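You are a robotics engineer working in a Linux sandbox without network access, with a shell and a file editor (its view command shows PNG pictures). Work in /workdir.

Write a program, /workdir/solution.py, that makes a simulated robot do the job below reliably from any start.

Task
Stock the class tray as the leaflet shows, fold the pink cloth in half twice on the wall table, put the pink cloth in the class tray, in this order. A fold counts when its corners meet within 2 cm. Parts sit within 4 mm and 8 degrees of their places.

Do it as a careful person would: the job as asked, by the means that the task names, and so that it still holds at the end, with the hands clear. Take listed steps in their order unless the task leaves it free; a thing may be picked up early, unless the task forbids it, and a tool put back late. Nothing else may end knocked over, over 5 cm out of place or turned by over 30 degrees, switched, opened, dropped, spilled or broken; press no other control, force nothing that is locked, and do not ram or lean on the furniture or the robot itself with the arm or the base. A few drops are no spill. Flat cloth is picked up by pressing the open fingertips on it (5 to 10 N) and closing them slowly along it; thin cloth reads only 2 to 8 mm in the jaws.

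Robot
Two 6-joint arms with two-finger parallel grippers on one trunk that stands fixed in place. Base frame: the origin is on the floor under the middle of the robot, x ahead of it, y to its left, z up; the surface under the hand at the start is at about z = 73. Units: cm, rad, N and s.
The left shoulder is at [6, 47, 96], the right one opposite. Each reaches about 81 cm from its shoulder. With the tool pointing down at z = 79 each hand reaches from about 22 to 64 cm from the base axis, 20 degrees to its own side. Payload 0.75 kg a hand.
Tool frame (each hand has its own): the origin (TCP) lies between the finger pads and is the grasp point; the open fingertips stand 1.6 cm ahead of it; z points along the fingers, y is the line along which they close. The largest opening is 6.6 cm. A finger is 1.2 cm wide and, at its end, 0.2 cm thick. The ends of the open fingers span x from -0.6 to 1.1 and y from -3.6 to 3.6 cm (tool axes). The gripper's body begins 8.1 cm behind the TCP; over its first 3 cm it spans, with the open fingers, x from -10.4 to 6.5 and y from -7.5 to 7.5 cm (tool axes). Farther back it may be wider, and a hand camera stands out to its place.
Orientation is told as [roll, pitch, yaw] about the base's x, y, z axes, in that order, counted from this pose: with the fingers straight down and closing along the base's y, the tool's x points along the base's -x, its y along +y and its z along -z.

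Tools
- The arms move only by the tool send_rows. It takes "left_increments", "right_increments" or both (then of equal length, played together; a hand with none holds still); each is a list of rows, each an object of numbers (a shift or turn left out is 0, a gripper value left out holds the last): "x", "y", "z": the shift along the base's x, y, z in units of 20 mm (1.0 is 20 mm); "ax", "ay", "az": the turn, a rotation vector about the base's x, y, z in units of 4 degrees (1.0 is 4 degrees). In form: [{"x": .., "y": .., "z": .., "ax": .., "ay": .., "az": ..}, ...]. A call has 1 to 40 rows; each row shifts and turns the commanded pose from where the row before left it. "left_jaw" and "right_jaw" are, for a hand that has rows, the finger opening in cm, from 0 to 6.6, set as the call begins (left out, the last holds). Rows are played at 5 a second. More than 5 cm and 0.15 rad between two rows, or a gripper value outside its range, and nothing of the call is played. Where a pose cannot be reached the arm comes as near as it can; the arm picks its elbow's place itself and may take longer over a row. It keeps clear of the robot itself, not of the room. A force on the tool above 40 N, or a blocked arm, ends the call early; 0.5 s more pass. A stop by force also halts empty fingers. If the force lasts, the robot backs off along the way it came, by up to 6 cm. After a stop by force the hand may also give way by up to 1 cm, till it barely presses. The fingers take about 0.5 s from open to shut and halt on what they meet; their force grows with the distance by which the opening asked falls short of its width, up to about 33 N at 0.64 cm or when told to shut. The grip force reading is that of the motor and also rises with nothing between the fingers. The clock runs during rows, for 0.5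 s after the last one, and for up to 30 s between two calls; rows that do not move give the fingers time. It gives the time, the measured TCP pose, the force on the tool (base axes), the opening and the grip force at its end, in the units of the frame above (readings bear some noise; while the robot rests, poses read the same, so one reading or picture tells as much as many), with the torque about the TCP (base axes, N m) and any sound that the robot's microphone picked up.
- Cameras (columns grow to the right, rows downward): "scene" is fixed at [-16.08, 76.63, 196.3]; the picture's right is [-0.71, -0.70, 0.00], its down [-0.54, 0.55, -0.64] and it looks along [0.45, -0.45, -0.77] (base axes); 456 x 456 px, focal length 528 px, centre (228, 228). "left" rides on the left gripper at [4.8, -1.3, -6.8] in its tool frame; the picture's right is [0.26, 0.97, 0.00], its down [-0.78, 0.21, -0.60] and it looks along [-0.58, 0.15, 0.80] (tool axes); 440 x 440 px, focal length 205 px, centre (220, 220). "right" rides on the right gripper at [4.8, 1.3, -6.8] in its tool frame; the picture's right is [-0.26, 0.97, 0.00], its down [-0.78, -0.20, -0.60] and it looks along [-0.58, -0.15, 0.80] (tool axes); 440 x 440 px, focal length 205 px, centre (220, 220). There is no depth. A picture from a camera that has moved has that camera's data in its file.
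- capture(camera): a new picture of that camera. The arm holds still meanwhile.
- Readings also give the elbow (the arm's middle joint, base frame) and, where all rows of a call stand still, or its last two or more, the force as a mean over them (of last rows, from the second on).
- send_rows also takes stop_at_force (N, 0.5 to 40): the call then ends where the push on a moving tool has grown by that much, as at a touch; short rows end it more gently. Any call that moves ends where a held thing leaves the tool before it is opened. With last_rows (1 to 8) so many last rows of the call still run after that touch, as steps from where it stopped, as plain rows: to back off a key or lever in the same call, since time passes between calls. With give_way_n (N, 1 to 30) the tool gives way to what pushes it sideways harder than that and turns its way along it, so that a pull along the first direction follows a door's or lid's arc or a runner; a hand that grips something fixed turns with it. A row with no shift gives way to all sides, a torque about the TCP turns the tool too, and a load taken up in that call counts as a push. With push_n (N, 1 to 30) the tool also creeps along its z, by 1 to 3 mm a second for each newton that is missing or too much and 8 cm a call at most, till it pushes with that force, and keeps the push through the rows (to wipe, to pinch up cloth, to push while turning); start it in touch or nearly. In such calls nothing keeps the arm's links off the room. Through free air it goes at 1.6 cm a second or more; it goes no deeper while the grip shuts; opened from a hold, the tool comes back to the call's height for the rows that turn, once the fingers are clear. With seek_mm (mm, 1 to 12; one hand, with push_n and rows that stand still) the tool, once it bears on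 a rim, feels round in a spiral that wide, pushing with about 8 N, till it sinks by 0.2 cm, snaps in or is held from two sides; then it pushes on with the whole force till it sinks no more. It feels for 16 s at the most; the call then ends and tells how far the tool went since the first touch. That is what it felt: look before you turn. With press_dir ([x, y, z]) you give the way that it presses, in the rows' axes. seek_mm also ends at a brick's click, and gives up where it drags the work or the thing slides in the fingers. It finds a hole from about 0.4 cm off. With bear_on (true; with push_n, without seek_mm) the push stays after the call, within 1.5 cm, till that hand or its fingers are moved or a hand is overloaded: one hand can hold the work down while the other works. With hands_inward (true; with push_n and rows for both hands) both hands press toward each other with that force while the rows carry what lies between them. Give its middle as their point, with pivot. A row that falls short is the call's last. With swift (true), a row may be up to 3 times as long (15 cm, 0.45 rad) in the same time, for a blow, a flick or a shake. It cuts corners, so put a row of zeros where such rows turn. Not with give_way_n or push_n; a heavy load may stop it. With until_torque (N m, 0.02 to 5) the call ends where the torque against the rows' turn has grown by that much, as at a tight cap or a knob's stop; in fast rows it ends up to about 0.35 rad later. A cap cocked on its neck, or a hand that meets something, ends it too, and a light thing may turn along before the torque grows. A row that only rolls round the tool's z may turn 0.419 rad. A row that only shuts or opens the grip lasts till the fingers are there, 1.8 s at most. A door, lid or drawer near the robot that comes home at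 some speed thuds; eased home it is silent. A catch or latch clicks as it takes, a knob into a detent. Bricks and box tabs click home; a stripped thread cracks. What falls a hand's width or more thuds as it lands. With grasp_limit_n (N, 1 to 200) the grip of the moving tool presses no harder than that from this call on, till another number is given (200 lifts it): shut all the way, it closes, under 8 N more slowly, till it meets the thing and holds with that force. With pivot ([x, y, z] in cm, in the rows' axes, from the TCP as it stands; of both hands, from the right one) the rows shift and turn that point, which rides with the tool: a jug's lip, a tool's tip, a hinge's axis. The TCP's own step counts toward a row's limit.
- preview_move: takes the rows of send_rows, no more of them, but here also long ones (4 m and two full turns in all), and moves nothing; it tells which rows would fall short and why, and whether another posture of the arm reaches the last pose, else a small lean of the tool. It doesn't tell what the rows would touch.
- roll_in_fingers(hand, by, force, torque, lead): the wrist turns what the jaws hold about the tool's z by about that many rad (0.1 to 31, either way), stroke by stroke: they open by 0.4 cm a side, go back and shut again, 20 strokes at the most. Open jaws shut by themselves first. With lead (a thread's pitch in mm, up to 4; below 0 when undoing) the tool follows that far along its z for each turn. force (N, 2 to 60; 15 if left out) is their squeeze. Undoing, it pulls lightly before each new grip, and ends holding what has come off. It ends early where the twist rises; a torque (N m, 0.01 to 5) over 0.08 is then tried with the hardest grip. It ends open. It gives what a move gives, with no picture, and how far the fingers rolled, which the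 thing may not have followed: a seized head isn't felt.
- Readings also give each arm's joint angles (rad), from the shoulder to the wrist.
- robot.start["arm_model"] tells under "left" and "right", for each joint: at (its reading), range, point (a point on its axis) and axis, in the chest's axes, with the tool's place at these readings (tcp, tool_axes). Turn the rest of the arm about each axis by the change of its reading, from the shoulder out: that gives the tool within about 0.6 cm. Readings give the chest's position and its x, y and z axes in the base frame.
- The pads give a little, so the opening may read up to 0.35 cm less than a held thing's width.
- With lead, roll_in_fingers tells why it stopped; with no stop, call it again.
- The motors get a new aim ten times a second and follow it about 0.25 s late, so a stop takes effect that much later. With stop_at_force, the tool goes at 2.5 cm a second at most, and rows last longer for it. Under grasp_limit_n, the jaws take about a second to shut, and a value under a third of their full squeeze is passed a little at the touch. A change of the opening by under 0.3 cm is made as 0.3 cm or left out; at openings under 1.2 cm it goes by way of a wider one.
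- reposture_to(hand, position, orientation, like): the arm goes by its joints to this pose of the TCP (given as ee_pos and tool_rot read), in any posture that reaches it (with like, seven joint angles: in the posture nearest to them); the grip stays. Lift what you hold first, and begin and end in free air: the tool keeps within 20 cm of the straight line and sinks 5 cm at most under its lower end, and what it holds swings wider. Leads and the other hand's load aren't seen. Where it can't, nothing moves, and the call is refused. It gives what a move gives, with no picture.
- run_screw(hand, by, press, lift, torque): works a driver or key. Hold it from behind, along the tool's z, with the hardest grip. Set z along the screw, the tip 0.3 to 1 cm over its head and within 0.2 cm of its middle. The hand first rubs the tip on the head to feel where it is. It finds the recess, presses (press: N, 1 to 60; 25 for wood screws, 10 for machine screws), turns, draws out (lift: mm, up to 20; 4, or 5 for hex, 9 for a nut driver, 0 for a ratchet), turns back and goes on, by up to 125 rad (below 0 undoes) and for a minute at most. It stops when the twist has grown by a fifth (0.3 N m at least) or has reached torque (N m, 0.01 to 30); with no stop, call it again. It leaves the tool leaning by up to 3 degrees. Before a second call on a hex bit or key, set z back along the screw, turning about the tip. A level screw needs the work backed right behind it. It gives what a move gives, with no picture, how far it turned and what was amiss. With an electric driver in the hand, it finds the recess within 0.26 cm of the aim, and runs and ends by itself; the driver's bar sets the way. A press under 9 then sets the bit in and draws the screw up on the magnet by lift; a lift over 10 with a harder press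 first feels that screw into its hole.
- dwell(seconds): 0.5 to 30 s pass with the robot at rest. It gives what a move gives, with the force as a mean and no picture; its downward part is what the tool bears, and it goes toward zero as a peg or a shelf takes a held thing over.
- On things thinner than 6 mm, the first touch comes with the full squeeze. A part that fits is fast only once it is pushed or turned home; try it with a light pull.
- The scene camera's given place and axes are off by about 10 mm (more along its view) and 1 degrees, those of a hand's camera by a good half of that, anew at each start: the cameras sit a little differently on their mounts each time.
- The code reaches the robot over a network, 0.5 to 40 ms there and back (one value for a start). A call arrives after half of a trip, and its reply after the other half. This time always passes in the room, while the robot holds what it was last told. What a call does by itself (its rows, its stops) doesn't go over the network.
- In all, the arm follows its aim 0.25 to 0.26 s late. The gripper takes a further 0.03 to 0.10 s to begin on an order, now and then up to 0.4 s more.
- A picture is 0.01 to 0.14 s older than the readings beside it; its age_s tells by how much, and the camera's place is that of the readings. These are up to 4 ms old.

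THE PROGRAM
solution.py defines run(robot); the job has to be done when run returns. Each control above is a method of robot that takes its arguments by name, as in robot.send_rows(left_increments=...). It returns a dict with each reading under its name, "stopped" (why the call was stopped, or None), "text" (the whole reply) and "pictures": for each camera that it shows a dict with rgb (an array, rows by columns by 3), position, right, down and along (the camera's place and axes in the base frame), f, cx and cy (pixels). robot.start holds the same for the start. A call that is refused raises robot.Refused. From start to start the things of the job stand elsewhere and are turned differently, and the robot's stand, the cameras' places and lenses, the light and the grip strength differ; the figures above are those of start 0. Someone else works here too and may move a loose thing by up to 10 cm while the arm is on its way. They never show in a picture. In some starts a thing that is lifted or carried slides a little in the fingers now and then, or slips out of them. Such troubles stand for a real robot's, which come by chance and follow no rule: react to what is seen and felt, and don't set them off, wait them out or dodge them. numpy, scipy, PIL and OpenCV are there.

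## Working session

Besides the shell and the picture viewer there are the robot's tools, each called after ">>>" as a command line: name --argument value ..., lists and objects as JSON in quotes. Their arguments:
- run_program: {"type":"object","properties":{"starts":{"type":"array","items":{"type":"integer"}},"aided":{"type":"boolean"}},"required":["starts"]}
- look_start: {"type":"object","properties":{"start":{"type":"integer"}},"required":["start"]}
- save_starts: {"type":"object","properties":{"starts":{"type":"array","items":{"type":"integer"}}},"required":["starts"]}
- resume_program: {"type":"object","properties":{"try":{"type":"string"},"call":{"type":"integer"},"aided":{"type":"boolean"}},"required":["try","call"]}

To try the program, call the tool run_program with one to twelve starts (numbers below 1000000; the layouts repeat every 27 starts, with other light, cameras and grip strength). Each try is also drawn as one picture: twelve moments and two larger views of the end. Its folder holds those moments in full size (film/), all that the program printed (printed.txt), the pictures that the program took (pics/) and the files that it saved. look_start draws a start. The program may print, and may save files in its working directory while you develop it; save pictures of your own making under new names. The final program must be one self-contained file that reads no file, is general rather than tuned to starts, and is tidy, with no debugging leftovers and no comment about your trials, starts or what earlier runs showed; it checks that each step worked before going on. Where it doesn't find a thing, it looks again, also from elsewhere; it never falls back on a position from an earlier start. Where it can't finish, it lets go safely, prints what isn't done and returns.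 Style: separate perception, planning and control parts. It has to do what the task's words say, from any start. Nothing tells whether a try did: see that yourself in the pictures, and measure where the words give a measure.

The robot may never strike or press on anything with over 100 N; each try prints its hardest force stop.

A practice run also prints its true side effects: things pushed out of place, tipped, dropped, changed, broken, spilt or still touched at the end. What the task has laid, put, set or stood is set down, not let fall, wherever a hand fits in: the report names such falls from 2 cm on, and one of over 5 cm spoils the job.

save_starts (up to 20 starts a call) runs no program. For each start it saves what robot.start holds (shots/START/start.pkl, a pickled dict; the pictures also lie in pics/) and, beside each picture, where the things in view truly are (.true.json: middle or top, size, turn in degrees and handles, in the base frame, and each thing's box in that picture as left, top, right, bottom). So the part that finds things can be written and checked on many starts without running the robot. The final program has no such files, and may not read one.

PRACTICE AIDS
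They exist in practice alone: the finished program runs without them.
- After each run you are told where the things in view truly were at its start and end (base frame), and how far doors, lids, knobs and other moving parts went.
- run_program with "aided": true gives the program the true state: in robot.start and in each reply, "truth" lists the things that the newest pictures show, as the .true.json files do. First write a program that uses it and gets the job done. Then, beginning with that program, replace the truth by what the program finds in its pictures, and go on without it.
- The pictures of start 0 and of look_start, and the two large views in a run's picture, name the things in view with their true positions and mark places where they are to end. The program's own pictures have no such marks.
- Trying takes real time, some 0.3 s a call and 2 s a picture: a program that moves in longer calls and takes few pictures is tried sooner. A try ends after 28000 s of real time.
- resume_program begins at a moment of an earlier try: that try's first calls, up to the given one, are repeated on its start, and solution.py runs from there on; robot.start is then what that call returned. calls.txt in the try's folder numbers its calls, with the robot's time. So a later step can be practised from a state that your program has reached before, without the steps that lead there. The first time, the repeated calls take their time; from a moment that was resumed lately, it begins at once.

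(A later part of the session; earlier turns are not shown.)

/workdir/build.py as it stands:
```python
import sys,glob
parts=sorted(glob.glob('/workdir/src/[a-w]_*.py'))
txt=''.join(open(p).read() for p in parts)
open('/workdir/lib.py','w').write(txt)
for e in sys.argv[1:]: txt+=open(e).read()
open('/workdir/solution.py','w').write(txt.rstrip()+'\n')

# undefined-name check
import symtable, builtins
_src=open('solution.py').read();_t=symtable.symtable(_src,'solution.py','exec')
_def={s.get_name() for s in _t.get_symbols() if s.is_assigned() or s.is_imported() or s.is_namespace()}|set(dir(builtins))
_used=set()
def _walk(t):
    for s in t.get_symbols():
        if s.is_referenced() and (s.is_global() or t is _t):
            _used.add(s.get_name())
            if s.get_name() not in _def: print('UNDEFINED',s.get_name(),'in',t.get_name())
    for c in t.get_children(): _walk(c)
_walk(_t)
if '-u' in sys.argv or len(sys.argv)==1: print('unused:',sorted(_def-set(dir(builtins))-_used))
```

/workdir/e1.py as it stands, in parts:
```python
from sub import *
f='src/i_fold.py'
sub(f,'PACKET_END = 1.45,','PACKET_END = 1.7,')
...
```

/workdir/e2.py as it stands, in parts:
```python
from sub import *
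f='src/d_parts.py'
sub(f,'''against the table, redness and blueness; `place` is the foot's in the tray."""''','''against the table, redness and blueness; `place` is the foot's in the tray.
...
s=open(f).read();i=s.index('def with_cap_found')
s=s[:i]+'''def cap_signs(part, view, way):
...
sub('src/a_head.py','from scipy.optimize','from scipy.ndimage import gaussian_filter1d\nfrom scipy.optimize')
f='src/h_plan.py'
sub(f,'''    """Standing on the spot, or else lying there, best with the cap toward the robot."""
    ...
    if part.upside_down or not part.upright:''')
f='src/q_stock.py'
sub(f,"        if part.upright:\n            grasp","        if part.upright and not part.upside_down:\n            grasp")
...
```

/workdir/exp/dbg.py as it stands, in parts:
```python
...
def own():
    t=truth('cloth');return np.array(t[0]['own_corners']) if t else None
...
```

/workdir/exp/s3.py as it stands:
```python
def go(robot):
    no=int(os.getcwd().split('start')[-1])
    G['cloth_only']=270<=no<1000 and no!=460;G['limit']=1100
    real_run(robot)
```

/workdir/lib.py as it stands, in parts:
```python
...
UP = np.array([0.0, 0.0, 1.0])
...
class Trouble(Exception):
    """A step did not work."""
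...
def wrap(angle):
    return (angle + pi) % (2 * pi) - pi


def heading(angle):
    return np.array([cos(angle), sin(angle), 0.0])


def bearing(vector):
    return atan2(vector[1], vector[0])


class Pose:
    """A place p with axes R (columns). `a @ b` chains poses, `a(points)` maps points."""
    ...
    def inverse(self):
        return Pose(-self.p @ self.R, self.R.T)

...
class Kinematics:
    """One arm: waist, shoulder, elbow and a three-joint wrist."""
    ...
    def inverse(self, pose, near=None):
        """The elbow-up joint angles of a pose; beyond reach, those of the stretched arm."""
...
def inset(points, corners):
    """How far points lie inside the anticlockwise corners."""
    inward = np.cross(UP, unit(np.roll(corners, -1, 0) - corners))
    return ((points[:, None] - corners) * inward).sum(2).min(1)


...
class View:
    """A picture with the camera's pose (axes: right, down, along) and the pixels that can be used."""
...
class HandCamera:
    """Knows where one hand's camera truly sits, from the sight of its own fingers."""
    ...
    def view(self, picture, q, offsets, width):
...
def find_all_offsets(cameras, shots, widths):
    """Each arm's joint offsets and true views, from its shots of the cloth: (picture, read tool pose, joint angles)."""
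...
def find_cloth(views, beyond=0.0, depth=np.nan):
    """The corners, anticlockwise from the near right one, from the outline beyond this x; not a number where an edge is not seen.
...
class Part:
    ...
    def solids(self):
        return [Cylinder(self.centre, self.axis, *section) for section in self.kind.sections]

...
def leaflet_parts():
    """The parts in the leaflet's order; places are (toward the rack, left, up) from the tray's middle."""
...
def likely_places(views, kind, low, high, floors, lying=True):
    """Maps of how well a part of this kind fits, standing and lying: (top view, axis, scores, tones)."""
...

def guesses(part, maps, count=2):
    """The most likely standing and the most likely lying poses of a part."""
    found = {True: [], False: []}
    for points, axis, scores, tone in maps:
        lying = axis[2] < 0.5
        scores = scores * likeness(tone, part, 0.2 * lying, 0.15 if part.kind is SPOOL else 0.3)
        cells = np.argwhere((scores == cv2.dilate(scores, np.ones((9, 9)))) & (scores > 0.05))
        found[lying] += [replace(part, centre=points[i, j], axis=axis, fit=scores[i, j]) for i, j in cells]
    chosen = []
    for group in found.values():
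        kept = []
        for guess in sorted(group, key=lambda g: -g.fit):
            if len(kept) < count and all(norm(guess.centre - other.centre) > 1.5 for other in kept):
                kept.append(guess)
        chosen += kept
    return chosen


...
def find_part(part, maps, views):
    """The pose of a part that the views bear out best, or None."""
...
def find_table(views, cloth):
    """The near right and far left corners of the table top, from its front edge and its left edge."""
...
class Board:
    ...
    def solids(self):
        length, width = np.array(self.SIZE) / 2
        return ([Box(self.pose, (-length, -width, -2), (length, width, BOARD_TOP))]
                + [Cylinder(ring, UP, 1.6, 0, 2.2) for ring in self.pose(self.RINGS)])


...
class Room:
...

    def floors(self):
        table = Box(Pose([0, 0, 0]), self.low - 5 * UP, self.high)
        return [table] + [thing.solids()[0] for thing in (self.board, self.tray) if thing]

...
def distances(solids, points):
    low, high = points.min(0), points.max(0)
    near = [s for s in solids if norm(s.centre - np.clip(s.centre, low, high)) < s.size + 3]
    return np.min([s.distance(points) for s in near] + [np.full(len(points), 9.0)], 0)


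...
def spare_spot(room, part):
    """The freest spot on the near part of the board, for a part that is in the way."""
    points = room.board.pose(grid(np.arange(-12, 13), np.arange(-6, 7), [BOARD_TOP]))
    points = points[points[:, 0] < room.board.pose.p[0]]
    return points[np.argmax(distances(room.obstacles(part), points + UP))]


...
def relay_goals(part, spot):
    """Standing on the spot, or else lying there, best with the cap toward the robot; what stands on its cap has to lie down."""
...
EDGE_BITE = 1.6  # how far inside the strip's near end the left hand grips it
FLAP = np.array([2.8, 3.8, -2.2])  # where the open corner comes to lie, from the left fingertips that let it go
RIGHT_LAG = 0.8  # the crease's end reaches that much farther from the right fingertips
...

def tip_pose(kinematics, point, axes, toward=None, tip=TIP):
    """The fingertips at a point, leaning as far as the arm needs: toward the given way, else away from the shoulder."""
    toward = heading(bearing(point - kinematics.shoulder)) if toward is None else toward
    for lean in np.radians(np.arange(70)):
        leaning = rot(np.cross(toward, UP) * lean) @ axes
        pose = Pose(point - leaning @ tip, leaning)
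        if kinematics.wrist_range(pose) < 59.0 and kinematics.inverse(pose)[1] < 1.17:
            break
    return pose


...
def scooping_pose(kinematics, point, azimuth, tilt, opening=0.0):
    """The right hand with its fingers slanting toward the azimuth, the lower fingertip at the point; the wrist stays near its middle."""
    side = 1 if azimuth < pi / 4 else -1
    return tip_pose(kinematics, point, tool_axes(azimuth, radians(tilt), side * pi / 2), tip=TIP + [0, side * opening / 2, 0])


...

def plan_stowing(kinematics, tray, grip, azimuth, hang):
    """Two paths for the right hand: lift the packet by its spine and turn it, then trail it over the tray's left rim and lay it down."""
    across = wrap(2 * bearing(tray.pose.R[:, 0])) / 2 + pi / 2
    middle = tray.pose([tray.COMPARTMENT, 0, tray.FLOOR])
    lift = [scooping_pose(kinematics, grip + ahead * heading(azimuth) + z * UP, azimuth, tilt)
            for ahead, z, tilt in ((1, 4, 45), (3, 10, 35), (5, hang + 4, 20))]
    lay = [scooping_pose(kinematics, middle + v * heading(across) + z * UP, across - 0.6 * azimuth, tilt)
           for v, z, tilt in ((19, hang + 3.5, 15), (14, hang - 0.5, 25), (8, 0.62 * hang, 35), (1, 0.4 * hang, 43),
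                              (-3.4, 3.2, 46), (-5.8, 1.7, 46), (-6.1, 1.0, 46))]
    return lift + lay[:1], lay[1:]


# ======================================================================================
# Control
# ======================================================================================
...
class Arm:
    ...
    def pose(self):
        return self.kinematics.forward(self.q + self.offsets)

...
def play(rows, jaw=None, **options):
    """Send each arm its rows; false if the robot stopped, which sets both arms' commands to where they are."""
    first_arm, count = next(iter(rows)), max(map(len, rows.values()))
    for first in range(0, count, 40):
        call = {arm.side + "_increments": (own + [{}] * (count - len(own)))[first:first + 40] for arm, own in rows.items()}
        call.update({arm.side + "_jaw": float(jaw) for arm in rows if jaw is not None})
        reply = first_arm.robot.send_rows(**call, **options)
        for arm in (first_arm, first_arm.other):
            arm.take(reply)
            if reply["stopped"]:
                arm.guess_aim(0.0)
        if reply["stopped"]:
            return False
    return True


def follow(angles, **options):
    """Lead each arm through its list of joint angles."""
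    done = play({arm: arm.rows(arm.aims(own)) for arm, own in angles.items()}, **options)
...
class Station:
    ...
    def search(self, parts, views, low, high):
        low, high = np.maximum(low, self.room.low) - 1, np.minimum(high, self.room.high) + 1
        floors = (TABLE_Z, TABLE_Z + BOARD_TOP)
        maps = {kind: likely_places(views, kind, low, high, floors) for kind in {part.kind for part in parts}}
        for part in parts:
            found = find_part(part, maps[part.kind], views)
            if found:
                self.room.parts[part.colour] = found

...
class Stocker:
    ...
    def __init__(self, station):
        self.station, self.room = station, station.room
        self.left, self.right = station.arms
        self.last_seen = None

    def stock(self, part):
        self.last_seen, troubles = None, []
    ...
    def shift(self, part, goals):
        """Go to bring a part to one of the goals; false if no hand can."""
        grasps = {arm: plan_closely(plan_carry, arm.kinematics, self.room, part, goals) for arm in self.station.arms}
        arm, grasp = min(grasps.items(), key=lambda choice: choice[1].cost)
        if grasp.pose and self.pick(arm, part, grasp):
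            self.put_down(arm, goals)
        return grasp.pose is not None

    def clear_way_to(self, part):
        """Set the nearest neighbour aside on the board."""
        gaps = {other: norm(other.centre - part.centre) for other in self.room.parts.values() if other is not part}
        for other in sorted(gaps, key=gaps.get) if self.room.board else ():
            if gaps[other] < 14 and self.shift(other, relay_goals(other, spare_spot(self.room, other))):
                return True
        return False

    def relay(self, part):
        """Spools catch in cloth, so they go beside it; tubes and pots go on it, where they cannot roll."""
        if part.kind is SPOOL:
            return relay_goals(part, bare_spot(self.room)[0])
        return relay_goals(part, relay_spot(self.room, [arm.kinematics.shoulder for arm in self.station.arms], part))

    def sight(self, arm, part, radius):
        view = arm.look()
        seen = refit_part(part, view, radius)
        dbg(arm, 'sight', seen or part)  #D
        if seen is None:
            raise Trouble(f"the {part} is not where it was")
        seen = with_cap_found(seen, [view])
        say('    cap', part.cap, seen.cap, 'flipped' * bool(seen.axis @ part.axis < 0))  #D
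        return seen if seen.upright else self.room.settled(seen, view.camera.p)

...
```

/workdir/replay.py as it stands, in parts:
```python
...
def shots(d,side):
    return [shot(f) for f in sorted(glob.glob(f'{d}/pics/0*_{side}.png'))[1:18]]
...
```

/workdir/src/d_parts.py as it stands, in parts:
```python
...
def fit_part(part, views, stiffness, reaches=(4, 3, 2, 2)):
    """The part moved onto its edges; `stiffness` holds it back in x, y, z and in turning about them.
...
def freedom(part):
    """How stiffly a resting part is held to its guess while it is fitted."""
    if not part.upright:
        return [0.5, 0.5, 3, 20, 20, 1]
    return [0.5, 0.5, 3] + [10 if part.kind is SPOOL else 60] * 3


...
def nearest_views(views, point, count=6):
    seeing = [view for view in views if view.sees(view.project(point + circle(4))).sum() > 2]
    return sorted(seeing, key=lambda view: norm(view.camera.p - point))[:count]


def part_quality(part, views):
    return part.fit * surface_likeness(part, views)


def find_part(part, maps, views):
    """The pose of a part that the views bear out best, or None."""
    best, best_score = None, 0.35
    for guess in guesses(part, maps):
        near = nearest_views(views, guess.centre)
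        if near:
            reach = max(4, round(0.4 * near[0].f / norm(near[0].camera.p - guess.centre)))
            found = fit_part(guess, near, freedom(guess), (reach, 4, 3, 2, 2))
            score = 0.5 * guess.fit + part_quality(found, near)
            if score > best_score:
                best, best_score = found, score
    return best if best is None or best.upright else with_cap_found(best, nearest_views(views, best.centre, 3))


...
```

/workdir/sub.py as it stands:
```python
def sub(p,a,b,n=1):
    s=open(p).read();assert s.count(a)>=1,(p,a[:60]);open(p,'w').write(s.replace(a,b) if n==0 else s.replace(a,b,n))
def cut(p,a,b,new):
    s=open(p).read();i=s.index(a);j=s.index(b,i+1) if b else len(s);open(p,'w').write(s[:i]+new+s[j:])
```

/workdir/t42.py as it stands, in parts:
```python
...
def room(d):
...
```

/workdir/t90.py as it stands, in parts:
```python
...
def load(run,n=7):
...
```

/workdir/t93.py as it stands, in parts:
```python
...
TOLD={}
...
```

```bash
cd /workdir; python - <<'E'
from sub import *
sub('src/h_plan.py','''    def floors(self):''','''    def in_front_of(self, part, eye):
        """The loose part that hides this one from the eye, or None."""
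        line = np.linspace(eye, part.centre, 60)
        others = (other for other in self.parts.values() if other.colour != part.colour)
        return next((other for other in others if distances(other.solids(), line).min() < 0.5), None)

    def floors(self):''')
sub('src/q_stock.py','''        self.last_seen = None

    def stock''','''        self.last_seen = self.screen = None

    def stock''')
sub('src/q_stock.py','''            return True
        if part.upright and not part.upside_down:''','''            return True
        screen, self.screen = self.screen, None
        if screen and self.set_aside(screen):
            return False
        if part.upright and not part.upside_down:''')
cut('src/q_stock.py','''    def clear_way_to(self, part):''','''    def relay(self, part):''','''    def set_aside(self, part):
        """Go to move a part to a free spot on the board; false if that can't be done."""
        return self.room.board is not None and self.shift(part, relay_goals(part, spare_spot(self.room, part)))

    def clear_way_to(self, part):
        """Set the nearest neighbour aside that a hand can get at."""
        gaps = {other: norm(other.centre - part.centre) for other in self.room.parts.values() if other is not part}
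        return any(gaps[other] < 14 and self.set_aside(other) for other in sorted(gaps, key=gaps.get))

''')
sub('src/q_stock.py','''        if seen is None:
            raise Trouble(f"the {part} is not where it was")''','''        if seen is None:
            self.screen = self.room.in_front_of(part, view.camera.p)
            raise Trouble(f"the {part} is hidden" if self.screen else f"the {part} is not where it was")''')
sub('src/d_parts.py','''def guesses(part, maps, count=2):''','''def off_the_hem(maps, cloth):
    """The maps without the places along the cloth's edges, which look like the side of a lying pink tube."""
    yaw, kept = bearing(cloth[1] - cloth[0]), []
    for points, axis, scores, tone in maps:
        if axis[2] < 0.5 and cos(4 * (bearing(axis) - yaw)) > -0.6:
            scores = np.where(abs(inset(points.reshape(-1, 3), cloth).reshape(scores.shape) - 0.8) < 1.2, -9, scores)
        kept.append((points, axis, scores, tone))
    return kept


def guesses(part, maps, count=2):''')
sub('src/p_job.py','''            found = find_part(part, maps[part.kind], views)''','''            found = find_part(part, off_the_hem(maps[part.kind], self.room.cloth) if part.colour == "pink" else maps[part.kind], views)''')
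sub('src/i_fold.py','FLAP = np.array([2.8,','FLAP = np.array([3.15,')
cut('src/i_fold.py','''def plan_stowing(''','''    return lift + lay[:1]''','''def plan_stowing(kinematics, tray, grip, azimuth, hang):
    """Two paths for the right hand: lift the packet by its spine and turn it, then trail it over the tray's left rim and lay it down.

    Where there is room, the hand also drifts toward the robot, so that the loose corners trail outward and are not tucked under.
    """
    across = wrap(2 * bearing(tray.pose.R[:, 0])) / 2 + pi / 2
    middle = tray.pose([tray.COMPARTMENT, 0, tray.FLOOR])
    drift = np.clip(STOWING_REACH - middle[0], 0, 5) * heading(across - pi / 2)
    lift = [scooping_pose(kinematics, grip + ahead * heading(azimuth) + z * UP, azimuth, tilt)
            for ahead, z, tilt in ((1, 4, 45), (3, 10, 35), (5, hang + 4, 20))]
    lay = [scooping_pose(kinematics, middle + v * heading(across) + z * UP + share * drift, across - 0.6 * azimuth, tilt)
           for v, z, tilt, share in ((19, hang + 3.5, 15, 1), (14, hang - 0.5, 25, 0.66), (8, 0.62 * hang, 35, 0.24), (1, 0.4 * hang, 43, 0),
                                     (-3.4, 3.2, 46, 0), (-5.8, 1.7, 46, 0), (-6.1, 1.0, 46, 0))]
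''')
sub('src/i_fold.py','''

def tip_pose(''','''STOWING_REACH = 56.0  # the hanging packet is carried no farther ahead than needed, or than this


def tip_pose(''')
E
sed -n 5,20p src/i_fold.py; tail -22 src/i_fold.py; sed -n '/def set_aside/,/def relay/p' src/q_stock.py; python build.py exp/dbg.py exp/s3.py
cat > t94.py <<'E'
from t93 import *
import lib as L
run=sys.argv[1]
P=load(run,17);cams=[];shots=[]
for side in ('left','right'):
    k=L.Kinematics(side);own=[]
    for p in P[side][1:]:
        tool=View(p).camera@TOLD[side].inverse();tool=L.Pose(tool.p,Rotation.from_matrix(tool.R).as_matrix())
        own.append((p,tool,k.inverse(tool)))
    cams.append(L.HandCamera(k));shots.append(own)
off,V=L.find_all_offsets(cams,[s[:7] for s in shots],[6.6,6.6]);c=L.find_cloth(V[0]+V[1])
pv=[cams[0].view(p,q,off[0],6.6) for p,t,q in shots[0][7:17]]+V[0]
low,high=L.find_table(pv+V[1],c);print(low,high)
maps=L.likely_places(pv,L.TUBE,np.maximum(low+[0,55,0],low)-1,high+1,(73,73+L.BOARD_TOP))
part=L.leaflet_parts()[-1]
for m in (maps,L.off_the_hem(maps,c)):
    print([(g.centre,g.axis,round(float(g.fit),2)) for g in L.guesses(part,m)])
    f=L.find_part(part,m,pv);print(f and (f.centre,f.axis,f.fit))
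E
python t94.py 103_start460; python -c "print([(n,n%27) for n in range(486,513)])"
```

```text
AHEAD, LEFT = np.eye(3)[:2]
PINCH_INSET, PINCH_OPENING = 1.4, 3.2  # how far inside its edge the cloth is pinched, and how much goes into the jaws
OVERHANG, CREASE_Y, CREASE_YAW, PACKET_END = 1.7, 3.2, radians(3), 53.0
EDGE_BITE = 1.6  # how far inside the strip's near end the left hand grips it
FLAP = np.array([3.15, 3.8, -2.2])  # where the open corner comes to lie, from the left fingertips that let it go
RIGHT_LAG = 0.8  # the crease's end reaches that much farther from the right fingertips
CREASE_TILT, EDGE_TILT, SCOOP_TILT = 40, 50, 52
SCOOP_DEPTH, SPINE_BITE = 2.2, 3.1  # how far a finger slides under the packet on the table, and once it has risen
STOWING_REACH = 56.0  # the hanging packet is carried no farther ahead than needed, or than this


def tip_pose(kinematics, point, axes, toward=None, tip=TIP):
    """The fingertips at a point, leaning as far as the arm needs: toward the given way, else away from the shoulder."""
    toward = heading(bearing(point - kinematics.shoulder)) if toward is None else toward
    for lean in np.radians(np.arange(70)):
        leaning = rot(np.cross(toward, UP) * lean) @ axes
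        pose = scooping_pose(kinematics, spine + SCOOP_DEPTH * heading(azimuth), azimuth, SCOOP_TILT, 6.6)
        if pose.R[2, 2] < 0.001 - cos(radians(SCOOP_TILT)) and kinematics.inverse(pose)[1] < 1.15:
            break
    return spine, azimuth


def plan_stowing(kinematics, tray, grip, azimuth, hang):
    """Two paths for the right hand: lift the packet by its spine and turn it, then trail it over the tray's left rim and lay it down.

    Where there is room, the hand also drifts toward the robot, so that the loose corners trail outward and are not tucked under.
    """
    across = wrap(2 * bearing(tray.pose.R[:, 0])) / 2 + pi / 2
    middle = tray.pose([tray.COMPARTMENT, 0, tray.FLOOR])
    drift = np.clip(STOWING_REACH - middle[0], 0, 5) * heading(across - pi / 2)
    lift = [scooping_pose(kinematics, grip + ahead * heading(azimuth) + z * UP, azimuth, tilt)
            for ahead, z, tilt in ((1, 4, 45), (3, 10, 35), (5, hang + 4, 20))]
    lay = [scooping_pose(kinematics, middle + v * heading(across) + z * UP + share * drift, across - 0.6 * azimuth, tilt)
           for v, z, tilt, share in ((19, hang + 3.5, 15, 1), (14, hang - 0.5, 25, 0.66), (8, 0.62 * hang, 35, 0.24), (1, 0.4 * hang, 43, 0),
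                                     (-3.4, 3.2, 46, 0), (-5.8, 1.7, 46, 0), (-6.1, 1.0, 46, 0))]
    return lift + lay[:1], lay[1:]


    def set_aside(self, part):
        """Go to move a part to a free spot on the board; false if that can't be done."""
        return self.room.board is not None and self.shift(part, relay_goals(part, spare_spot(self.room, part)))

    def clear_way_to(self, part):
        """Set the nearest neighbour aside that a hand can get at."""
        gaps = {other: norm(other.centre - part.centre) for other in self.room.parts.values() if other is not part}
        return any(gaps[other] < 14 and self.set_aside(other) for other in sorted(gaps, key=gaps.get))

    def relay(self, part):
[ 32.2 -44.8  73. ] [79.7 55.2 73. ]
[(array([38.  , 16.  , 74.17]), array([0., 1., 0.]), 0.36), (array([39.4 , 17.  , 74.17]), array([0.71, 0.71, 0.  ]), 0.36), (array([37.4, 15.6, 76.4]), array([0., 0., 1.]), 0.27), (array([46.6, 20.2, 77. ]), array([0., 0., 1.]), 0.27)]
(array([37.88, 16.18, 73.34]), array([-0.02,  1.  , -0.02]), np.float64(0.2804325566807133))
[(array([39.4 , 17.  , 74.17]), array([0.71, 0.71, 0.  ]), 0.36), (array([48.8 , 17.4 , 74.17]), array([0.5 , 0.87, 0.  ]), 0.24), (array([37.4, 15.6, 76.4]), array([0., 0., 1.]), 0.27), (array([46.6, 20.2, 77. ]), array([0., 0., 1.]), 0.27)]
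None
[(486, 0), (487, 1), (488, 2), (489, 3), (490, 4), (491, 5), (492, 6), (493, 7), (494, 8), (495, 9), (496, 10), (497, 11), (498, 12), (499, 13), (500, 14), (501, 15), (502, 16), (503, 17), (504, 18), (505, 19), (506, 20), (507, 21), (508, 22), (509, 23), (510, 24), (511, 25), (512, 26)]
```

```bash
cd /workdir; python - <<'E'
from sub import *
cut('src/d_parts.py','def off_the_hem(','def guesses(','''def off_the_hem(maps, cloth):
    """The maps with less weight on the places along the cloth's edges, which can look like the side of a pink tube."""
    return [(points, axis, scores * np.where(abs(inset(points.reshape(-1, 3), cloth) - 1) < 2.5, 0.3, 1).reshape(scores.shape), tone)
            for points, axis, scores, tone in maps]


''')
sub('src/i_fold.py','STOWING_REACH = 56.0  # the hanging packet is carried no farther ahead than needed, or than this','DRIFT, DRIFT_LIMIT = 5.0, 56.0  # how far ahead of the compartment\'s middle the packet touches down, and the x where that ends')
sub('src/i_fold.py','np.clip(STOWING_REACH - middle[0], 0, 5)','np.clip(DRIFT_LIMIT - middle[0], 0, DRIFT)')
E
python build.py exp/dbg.py exp/s3.py; python t94.py 103_start460; for r in 097_start469 097_start468 103_start2039; do python t94.py $r | tail -3; done; grep -h "class tray top" runs/*/printed.txt 2>/dev/null | head -1; python - <<'E'
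import json,glob
for n in range(27):
    for f in glob.glob(f'/workdir/shots/{n}/pics/000_scene.true.json'):
        d=json.load(open(f));d=d if isinstance(d,list) else d.get('things',d)
        t=[t for t in d if t['name']=='class tray' and 'centre' in t]
        if t: print(n,t[0]['centre'][:2],t[0]['yaw'],end='; ')
E
```

```text
[ 32.2 -44.8  73. ] [79.7 55.2 73. ]
[(array([38.  , 16.  , 74.17]), array([0., 1., 0.]), 0.36), (array([39.4 , 17.  , 74.17]), array([0.71, 0.71, 0.  ]), 0.36), (array([37.4, 15.6, 76.4]), array([0., 0., 1.]), 0.27), (array([46.6, 20.2, 77. ]), array([0., 0., 1.]), 0.27)]
(array([37.88, 16.18, 73.34]), array([-0.02,  1.  , -0.02]), np.float64(0.2804325566807133))
[(array([51.2 , 16.6 , 74.17]), array([-0.26,  0.97,  0.  ]), 0.21), (array([41.2 , 10.  , 74.17]), array([1., 0., 0.]), 0.21), (array([45.8, 25.4, 76.4]), array([0., 0., 1.]), 0.19), (array([49.2, 15.4, 77. ]), array([0., 0., 1.]), 0.18)]
None
(array([75.03, 33.63, 76.24]), array([-0.01, -0.  ,  1.  ]), np.float64(0.8489992666391813))
[(array([41.2 ,  0.6 , 74.17]), array([1., 0., 0.]), 0.3), (array([77.  , 33.6 , 74.17]), array([1., 0., 0.]), 0.28), (array([74.6, 33.8, 76.4]), array([0., 0., 1.]), 0.62), (array([57.6,  6.6, 77. ]), array([0., 0., 1.]), 0.38)]
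(array([75.03, 33.63, 76.24]), array([-0.01, -0.  ,  1.  ]), np.float64(0.8489992666391813))
(array([72.63, 33.43, 76.13]), array([-0.01,  0.  ,  1.  ]), np.float64(0.809072212815244))
[(array([75.2 , 33.  , 74.17]), array([-0.97,  0.26,  0.  ]), 0.28), (array([56.4 , 11.8 , 74.17]), array([-0.87,  0.5 ,  0.  ]), 0.28), (array([72. , 33.4, 76.4]), array([0., 0., 1.]), 0.7), (array([53.2, 12.4, 77. ]), array([0., 0., 1.]), 0.39)]
(array([72.63, 33.43, 76.13]), array([-0.01,  0.  ,  1.  ]), np.float64(0.809072212815244))
(array([50.95, 25.97, 76.22]), array([-0.,  0.,  1.]), np.float64(0.6555065168342007))
[(array([60.6 , 10.2 , 74.17]), array([-0.87,  0.5 ,  0.  ]), 0.31), (array([60.4 , 15.2 , 74.17]), array([0.87, 0.5 , 0.  ]), 0.3), (array([50.8, 26. , 76.4]), array([0., 0., 1.]), 0.68), (array([57.6, 18.8, 77. ]), array([0., 0., 1.]), 0.4)]
(array([50.95, 25.97, 76.22]), array([-0.,  0.,  1.]), np.float64(0.6555065168342007))
0 [53.4, -29.7] -93.0; 1 [58.3, -30.8] -88.0; 2 [57.0, -24.6] -87.0; 3 [51.9, -31.5] -90.0; 4 [55.1, -29.8] -89.0; 5 [58.0, -25.3] -87.0; 6 [54.1, -35.1] 96.0; 7 [54.5, -26.7] -91.0; 8 [51.4, -34.0] -88.0; 9 [55.5, -29.2] -89.0; 10 [57.0, -39.4] -90.0; 11 [49.5, -26.5] -91.0; 12 [48.2, -35.5] -86.0; 13 [49.8, -35.0] -93.0; 14 [54.0, -28.9] -90.0; 15 [54.5, -29.3] -89.0; 16 [54.7, -30.2] -84.0; 17 [54.4, -28.9] -87.0; 18 [52.3, -29.8] -91.0; 19 [53.6, -26.7] -89.0; 20 [53.2, -34.8] -93.0; 21 [46.9, -35.1] -93.0; 22 [54.3, -24.3] -95.0; 23 [55.7, -20.7] -91.0; 24 [59.7, -28.8] -95.0; 25 [55.2, -39.7] 82.0; 26 [59.5, -29.4] -95.0; 
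```

```bash
cd /workdir; python - <<'E'
from sub import *
cut('src/d_parts.py','def off_the_hem(','def guesses(','')
sub('src/d_parts.py','''def find_part(part, maps, views):''','''def may_be_hem(part, cloth):
    """The cloth's edge can look like one side of a lying pink tube."""
    return part.colour == "pink" and not part.upright and part.fit < 0.55 and abs(inset(part.centre[None], cloth)[0] - 1) < 1.5


def find_part(part, maps, views, cloth):''')
sub('src/d_parts.py','''    for guess in guesses(part, maps):
        near = nearest''','''    for guess in guesses(part, maps, 5 if part.colour == "pink" else 2):
        near = nearest''')
sub('src/d_parts.py','''            if score > best_score:''','''            if score > best_score and not may_be_hem(found, cloth):''')
sub('src/p_job.py','''off_the_hem(maps[part.kind], self.room.cloth) if part.colour == "pink" else maps[part.kind], views)''','''maps[part.kind], views, self.room.cloth)''')
s=open('t94.py').read()
s=s[:s.index('for m in (maps')]+'''f=L.find_part(part,maps,pv,c);print(run,f and (f.centre,f.axis,f.fit))
for g in L.guesses(part,maps,5):
    near=L.nearest_views(pv,g.centre);o=L.fit_part(g,near,L.freedom(g),(6,4,3,2,2));print('   ',g.centre,g.upright,np.array([g.fit,o.fit,L.part_quality(o,near),0.5*g.fit+L.part_quality(o,near)]))
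'''
open('t94.py','w').write(s)
E
grep -n "find_part(" src/*.py; python build.py exp/dbg.py exp/s3.py; python t94.py 103_start460; for r in 097_start469 103_start2039; do python t94.py $r; done
```

```text
src/d_parts.py:281:def find_part(part, maps, views, cloth):
src/p_job.py:141:            found = find_part(part, maps[part.kind], views, self.room.cloth)
[ 32.2 -44.8  73. ] [79.7 55.2 73. ]
103_start460 None
    [38.   16.   74.17] False [0.36 0.28 0.24 0.42]
    [39.4  17.   74.17] False [0.36 0.07 0.05 0.23]
    [40.6  18.8  74.17] False [0.31 0.3  0.23 0.38]
    [38.2  10.8  74.17] False [0.27 0.21 0.16 0.3 ]
    [49.   19.   74.17] False [0.24 0.17 0.13 0.25]
    [37.4 15.6 76.4] True [0.27 0.09 0.06 0.19]
    [46.6 20.2 77. ] True [0.27 0.08 0.05 0.18]
    [40.6 17.8 76.4] True [0.24 0.03 0.01 0.13]
    [56.6 20.4 76.4] True [0.23 0.08 0.04 0.15]
    [48.6 20.4 76.4] True [0.22 0.06 0.03 0.14]
[ 32. -55.  73.] [79.5 45.  73. ]
097_start469 (array([75.03, 33.63, 76.24]), array([-0.01, -0.  ,  1.  ]), np.float64(0.8489992666391813))
    [40.    9.   74.17] False [0.47 0.08 0.07 0.31]
    [41.2  10.8  74.17] False [0.43 0.38 0.35 0.57]
    [38.6   8.2  74.17] False [0.41 0.36 0.34 0.55]
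    [61.6   8.6  74.17] False [0.4  0.2  0.16 0.36]
    [63.    6.   74.17] False [0.34 0.2  0.16 0.33]
    [74.6 33.8 76.4] True [0.62 0.85 0.8  1.11]
    [39.8 11.6 77. ] True [0.44 0.1  0.07 0.29]
    [57.6  6.8 77. ] True [0.4  0.05 0.04 0.24]
    [37.8  9.6 77. ] True [0.37 0.08 0.06 0.25]
    [41.8 11.4 76.4] True [0.36 0.12 0.08 0.26]
[ 32.  -45.4  73. ] [79.5 54.6 73. ]
103_start2039 (array([50.95, 25.97, 76.22]), array([-0.,  0.,  1.]), np.float64(0.6555065168342007))
    [39.6  21.4  74.17] False [0.44 0.36 0.3  0.52]
    [37.4  18.6  74.17] False [0.44 0.31 0.28 0.5 ]
    [39.2  19.8  74.17] False [0.41 0.04 0.04 0.25]
    [60.4  21.2  74.17] False [0.41 0.17 0.16 0.36]
    [62.4  18.4  74.17] False [0.41 0.14 0.13 0.34]
    [50.8 26.  76.4] True [0.68 0.66 0.6  0.94]
    [37.  19.6 77. ] True [0.42 0.08 0.06 0.27]
    [57.8 18.8 77. ] True [0.42 0.03 0.02 0.23]
    [38.4 20.4 77. ] True [0.42 0.03 0.02 0.23]
    [53.6 23.4 77. ] True [0.42 0.14 0.08 0.29]
```

```bash
cd /workdir && ls && python build.py exp/dbg.py exp/s3.py && cat exp/s3.py && wc src/*.py
```

```text
ba.py
base.py
build.py
c1.py
c2.py
c3.py
c4.py
c5.py
capset.pkl
chk.py
cues.pkl
dg.sh
ds.py
e1.py
e2.py
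em.py
em2.py
em3.py
em4.py
exp
final.py
final_092.py
fing.py
k0.py
kin.py
lag.py
lag2.py
ld.py
ld2.py
lib.py
lib_old.py
mc.py
md.py
me.py
ml.py
mont.py
mp.py
o0.txt
o1.txt
p.py
pics
prep.py
replay.py
runs
shots
show.py
solution.py
src
src_bak_056
src_bak_058
src_bak_062
src_bak_063
src_bak_065
src_bak_068
src_bak_075
src_bak_081
src_bak_083
src_bak_084
src_bak_087
src_bak_088
src_bak_092
src_bak_103
start0
sub.py
sv.py
t0.py
t1.py
t10.py
t11.py
t12.py
t13.py
t14.py
t15.py
t16.py
t17.py
t18.py
t19.py
t2.py
t20.py
t21.py
t22.py
t23.py
t24.py
t3.py
t30.py
t31.py
t32.py
t33.py
t34.py
t35.py
t36.py
t37.py
t38.py
t4.py
t40.py
t41.py
t42.py
t43.py
t44.py
t45.py
t46.py
t47.py
t48.py
t49.py
t5.py
t50.py
t51.py
t52.py
t53.py
t54.py
t55.py
t56.py
t57.py
t58.py
t59.py
t6.py
t60.py
t61.py
t62.py
t63.py
t7.py
t70.py
t8.py
t80.py
t81.py
t82.py
t83.py
t84.py
t85.py
t9.py
t90.py
t91.py
t92.py
t93.py
t93.txt
t94.py
trayfit.py
v
variant.txt
vz.py
def go(robot):
    no=int(os.getcwd().split('start')[-1])
    G['cloth_only']=270<=no<1000 and no!=460;G['limit']=1100
    real_run(robot)
   213   1020   8155 src/a_head.py
   167   1003   8454 src/b_view.py
   173   1080   8659 src/c_cloth.py
   355   2271  17578 src/d_parts.py
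   201   1352  10861 src/e_room.py
   303   1926  14979 src/h_plan.py
   171   1412   9718 src/i_fold.py
   249   1242  11121 src/m_arm.py
   169    934   8240 src/p_job.py
   283   1472  14428 src/q_stock.py
   268   1509  14221 src/r_fold.py
    35    145   1525 src/w_run.py
  2587  15366 127939 total
```

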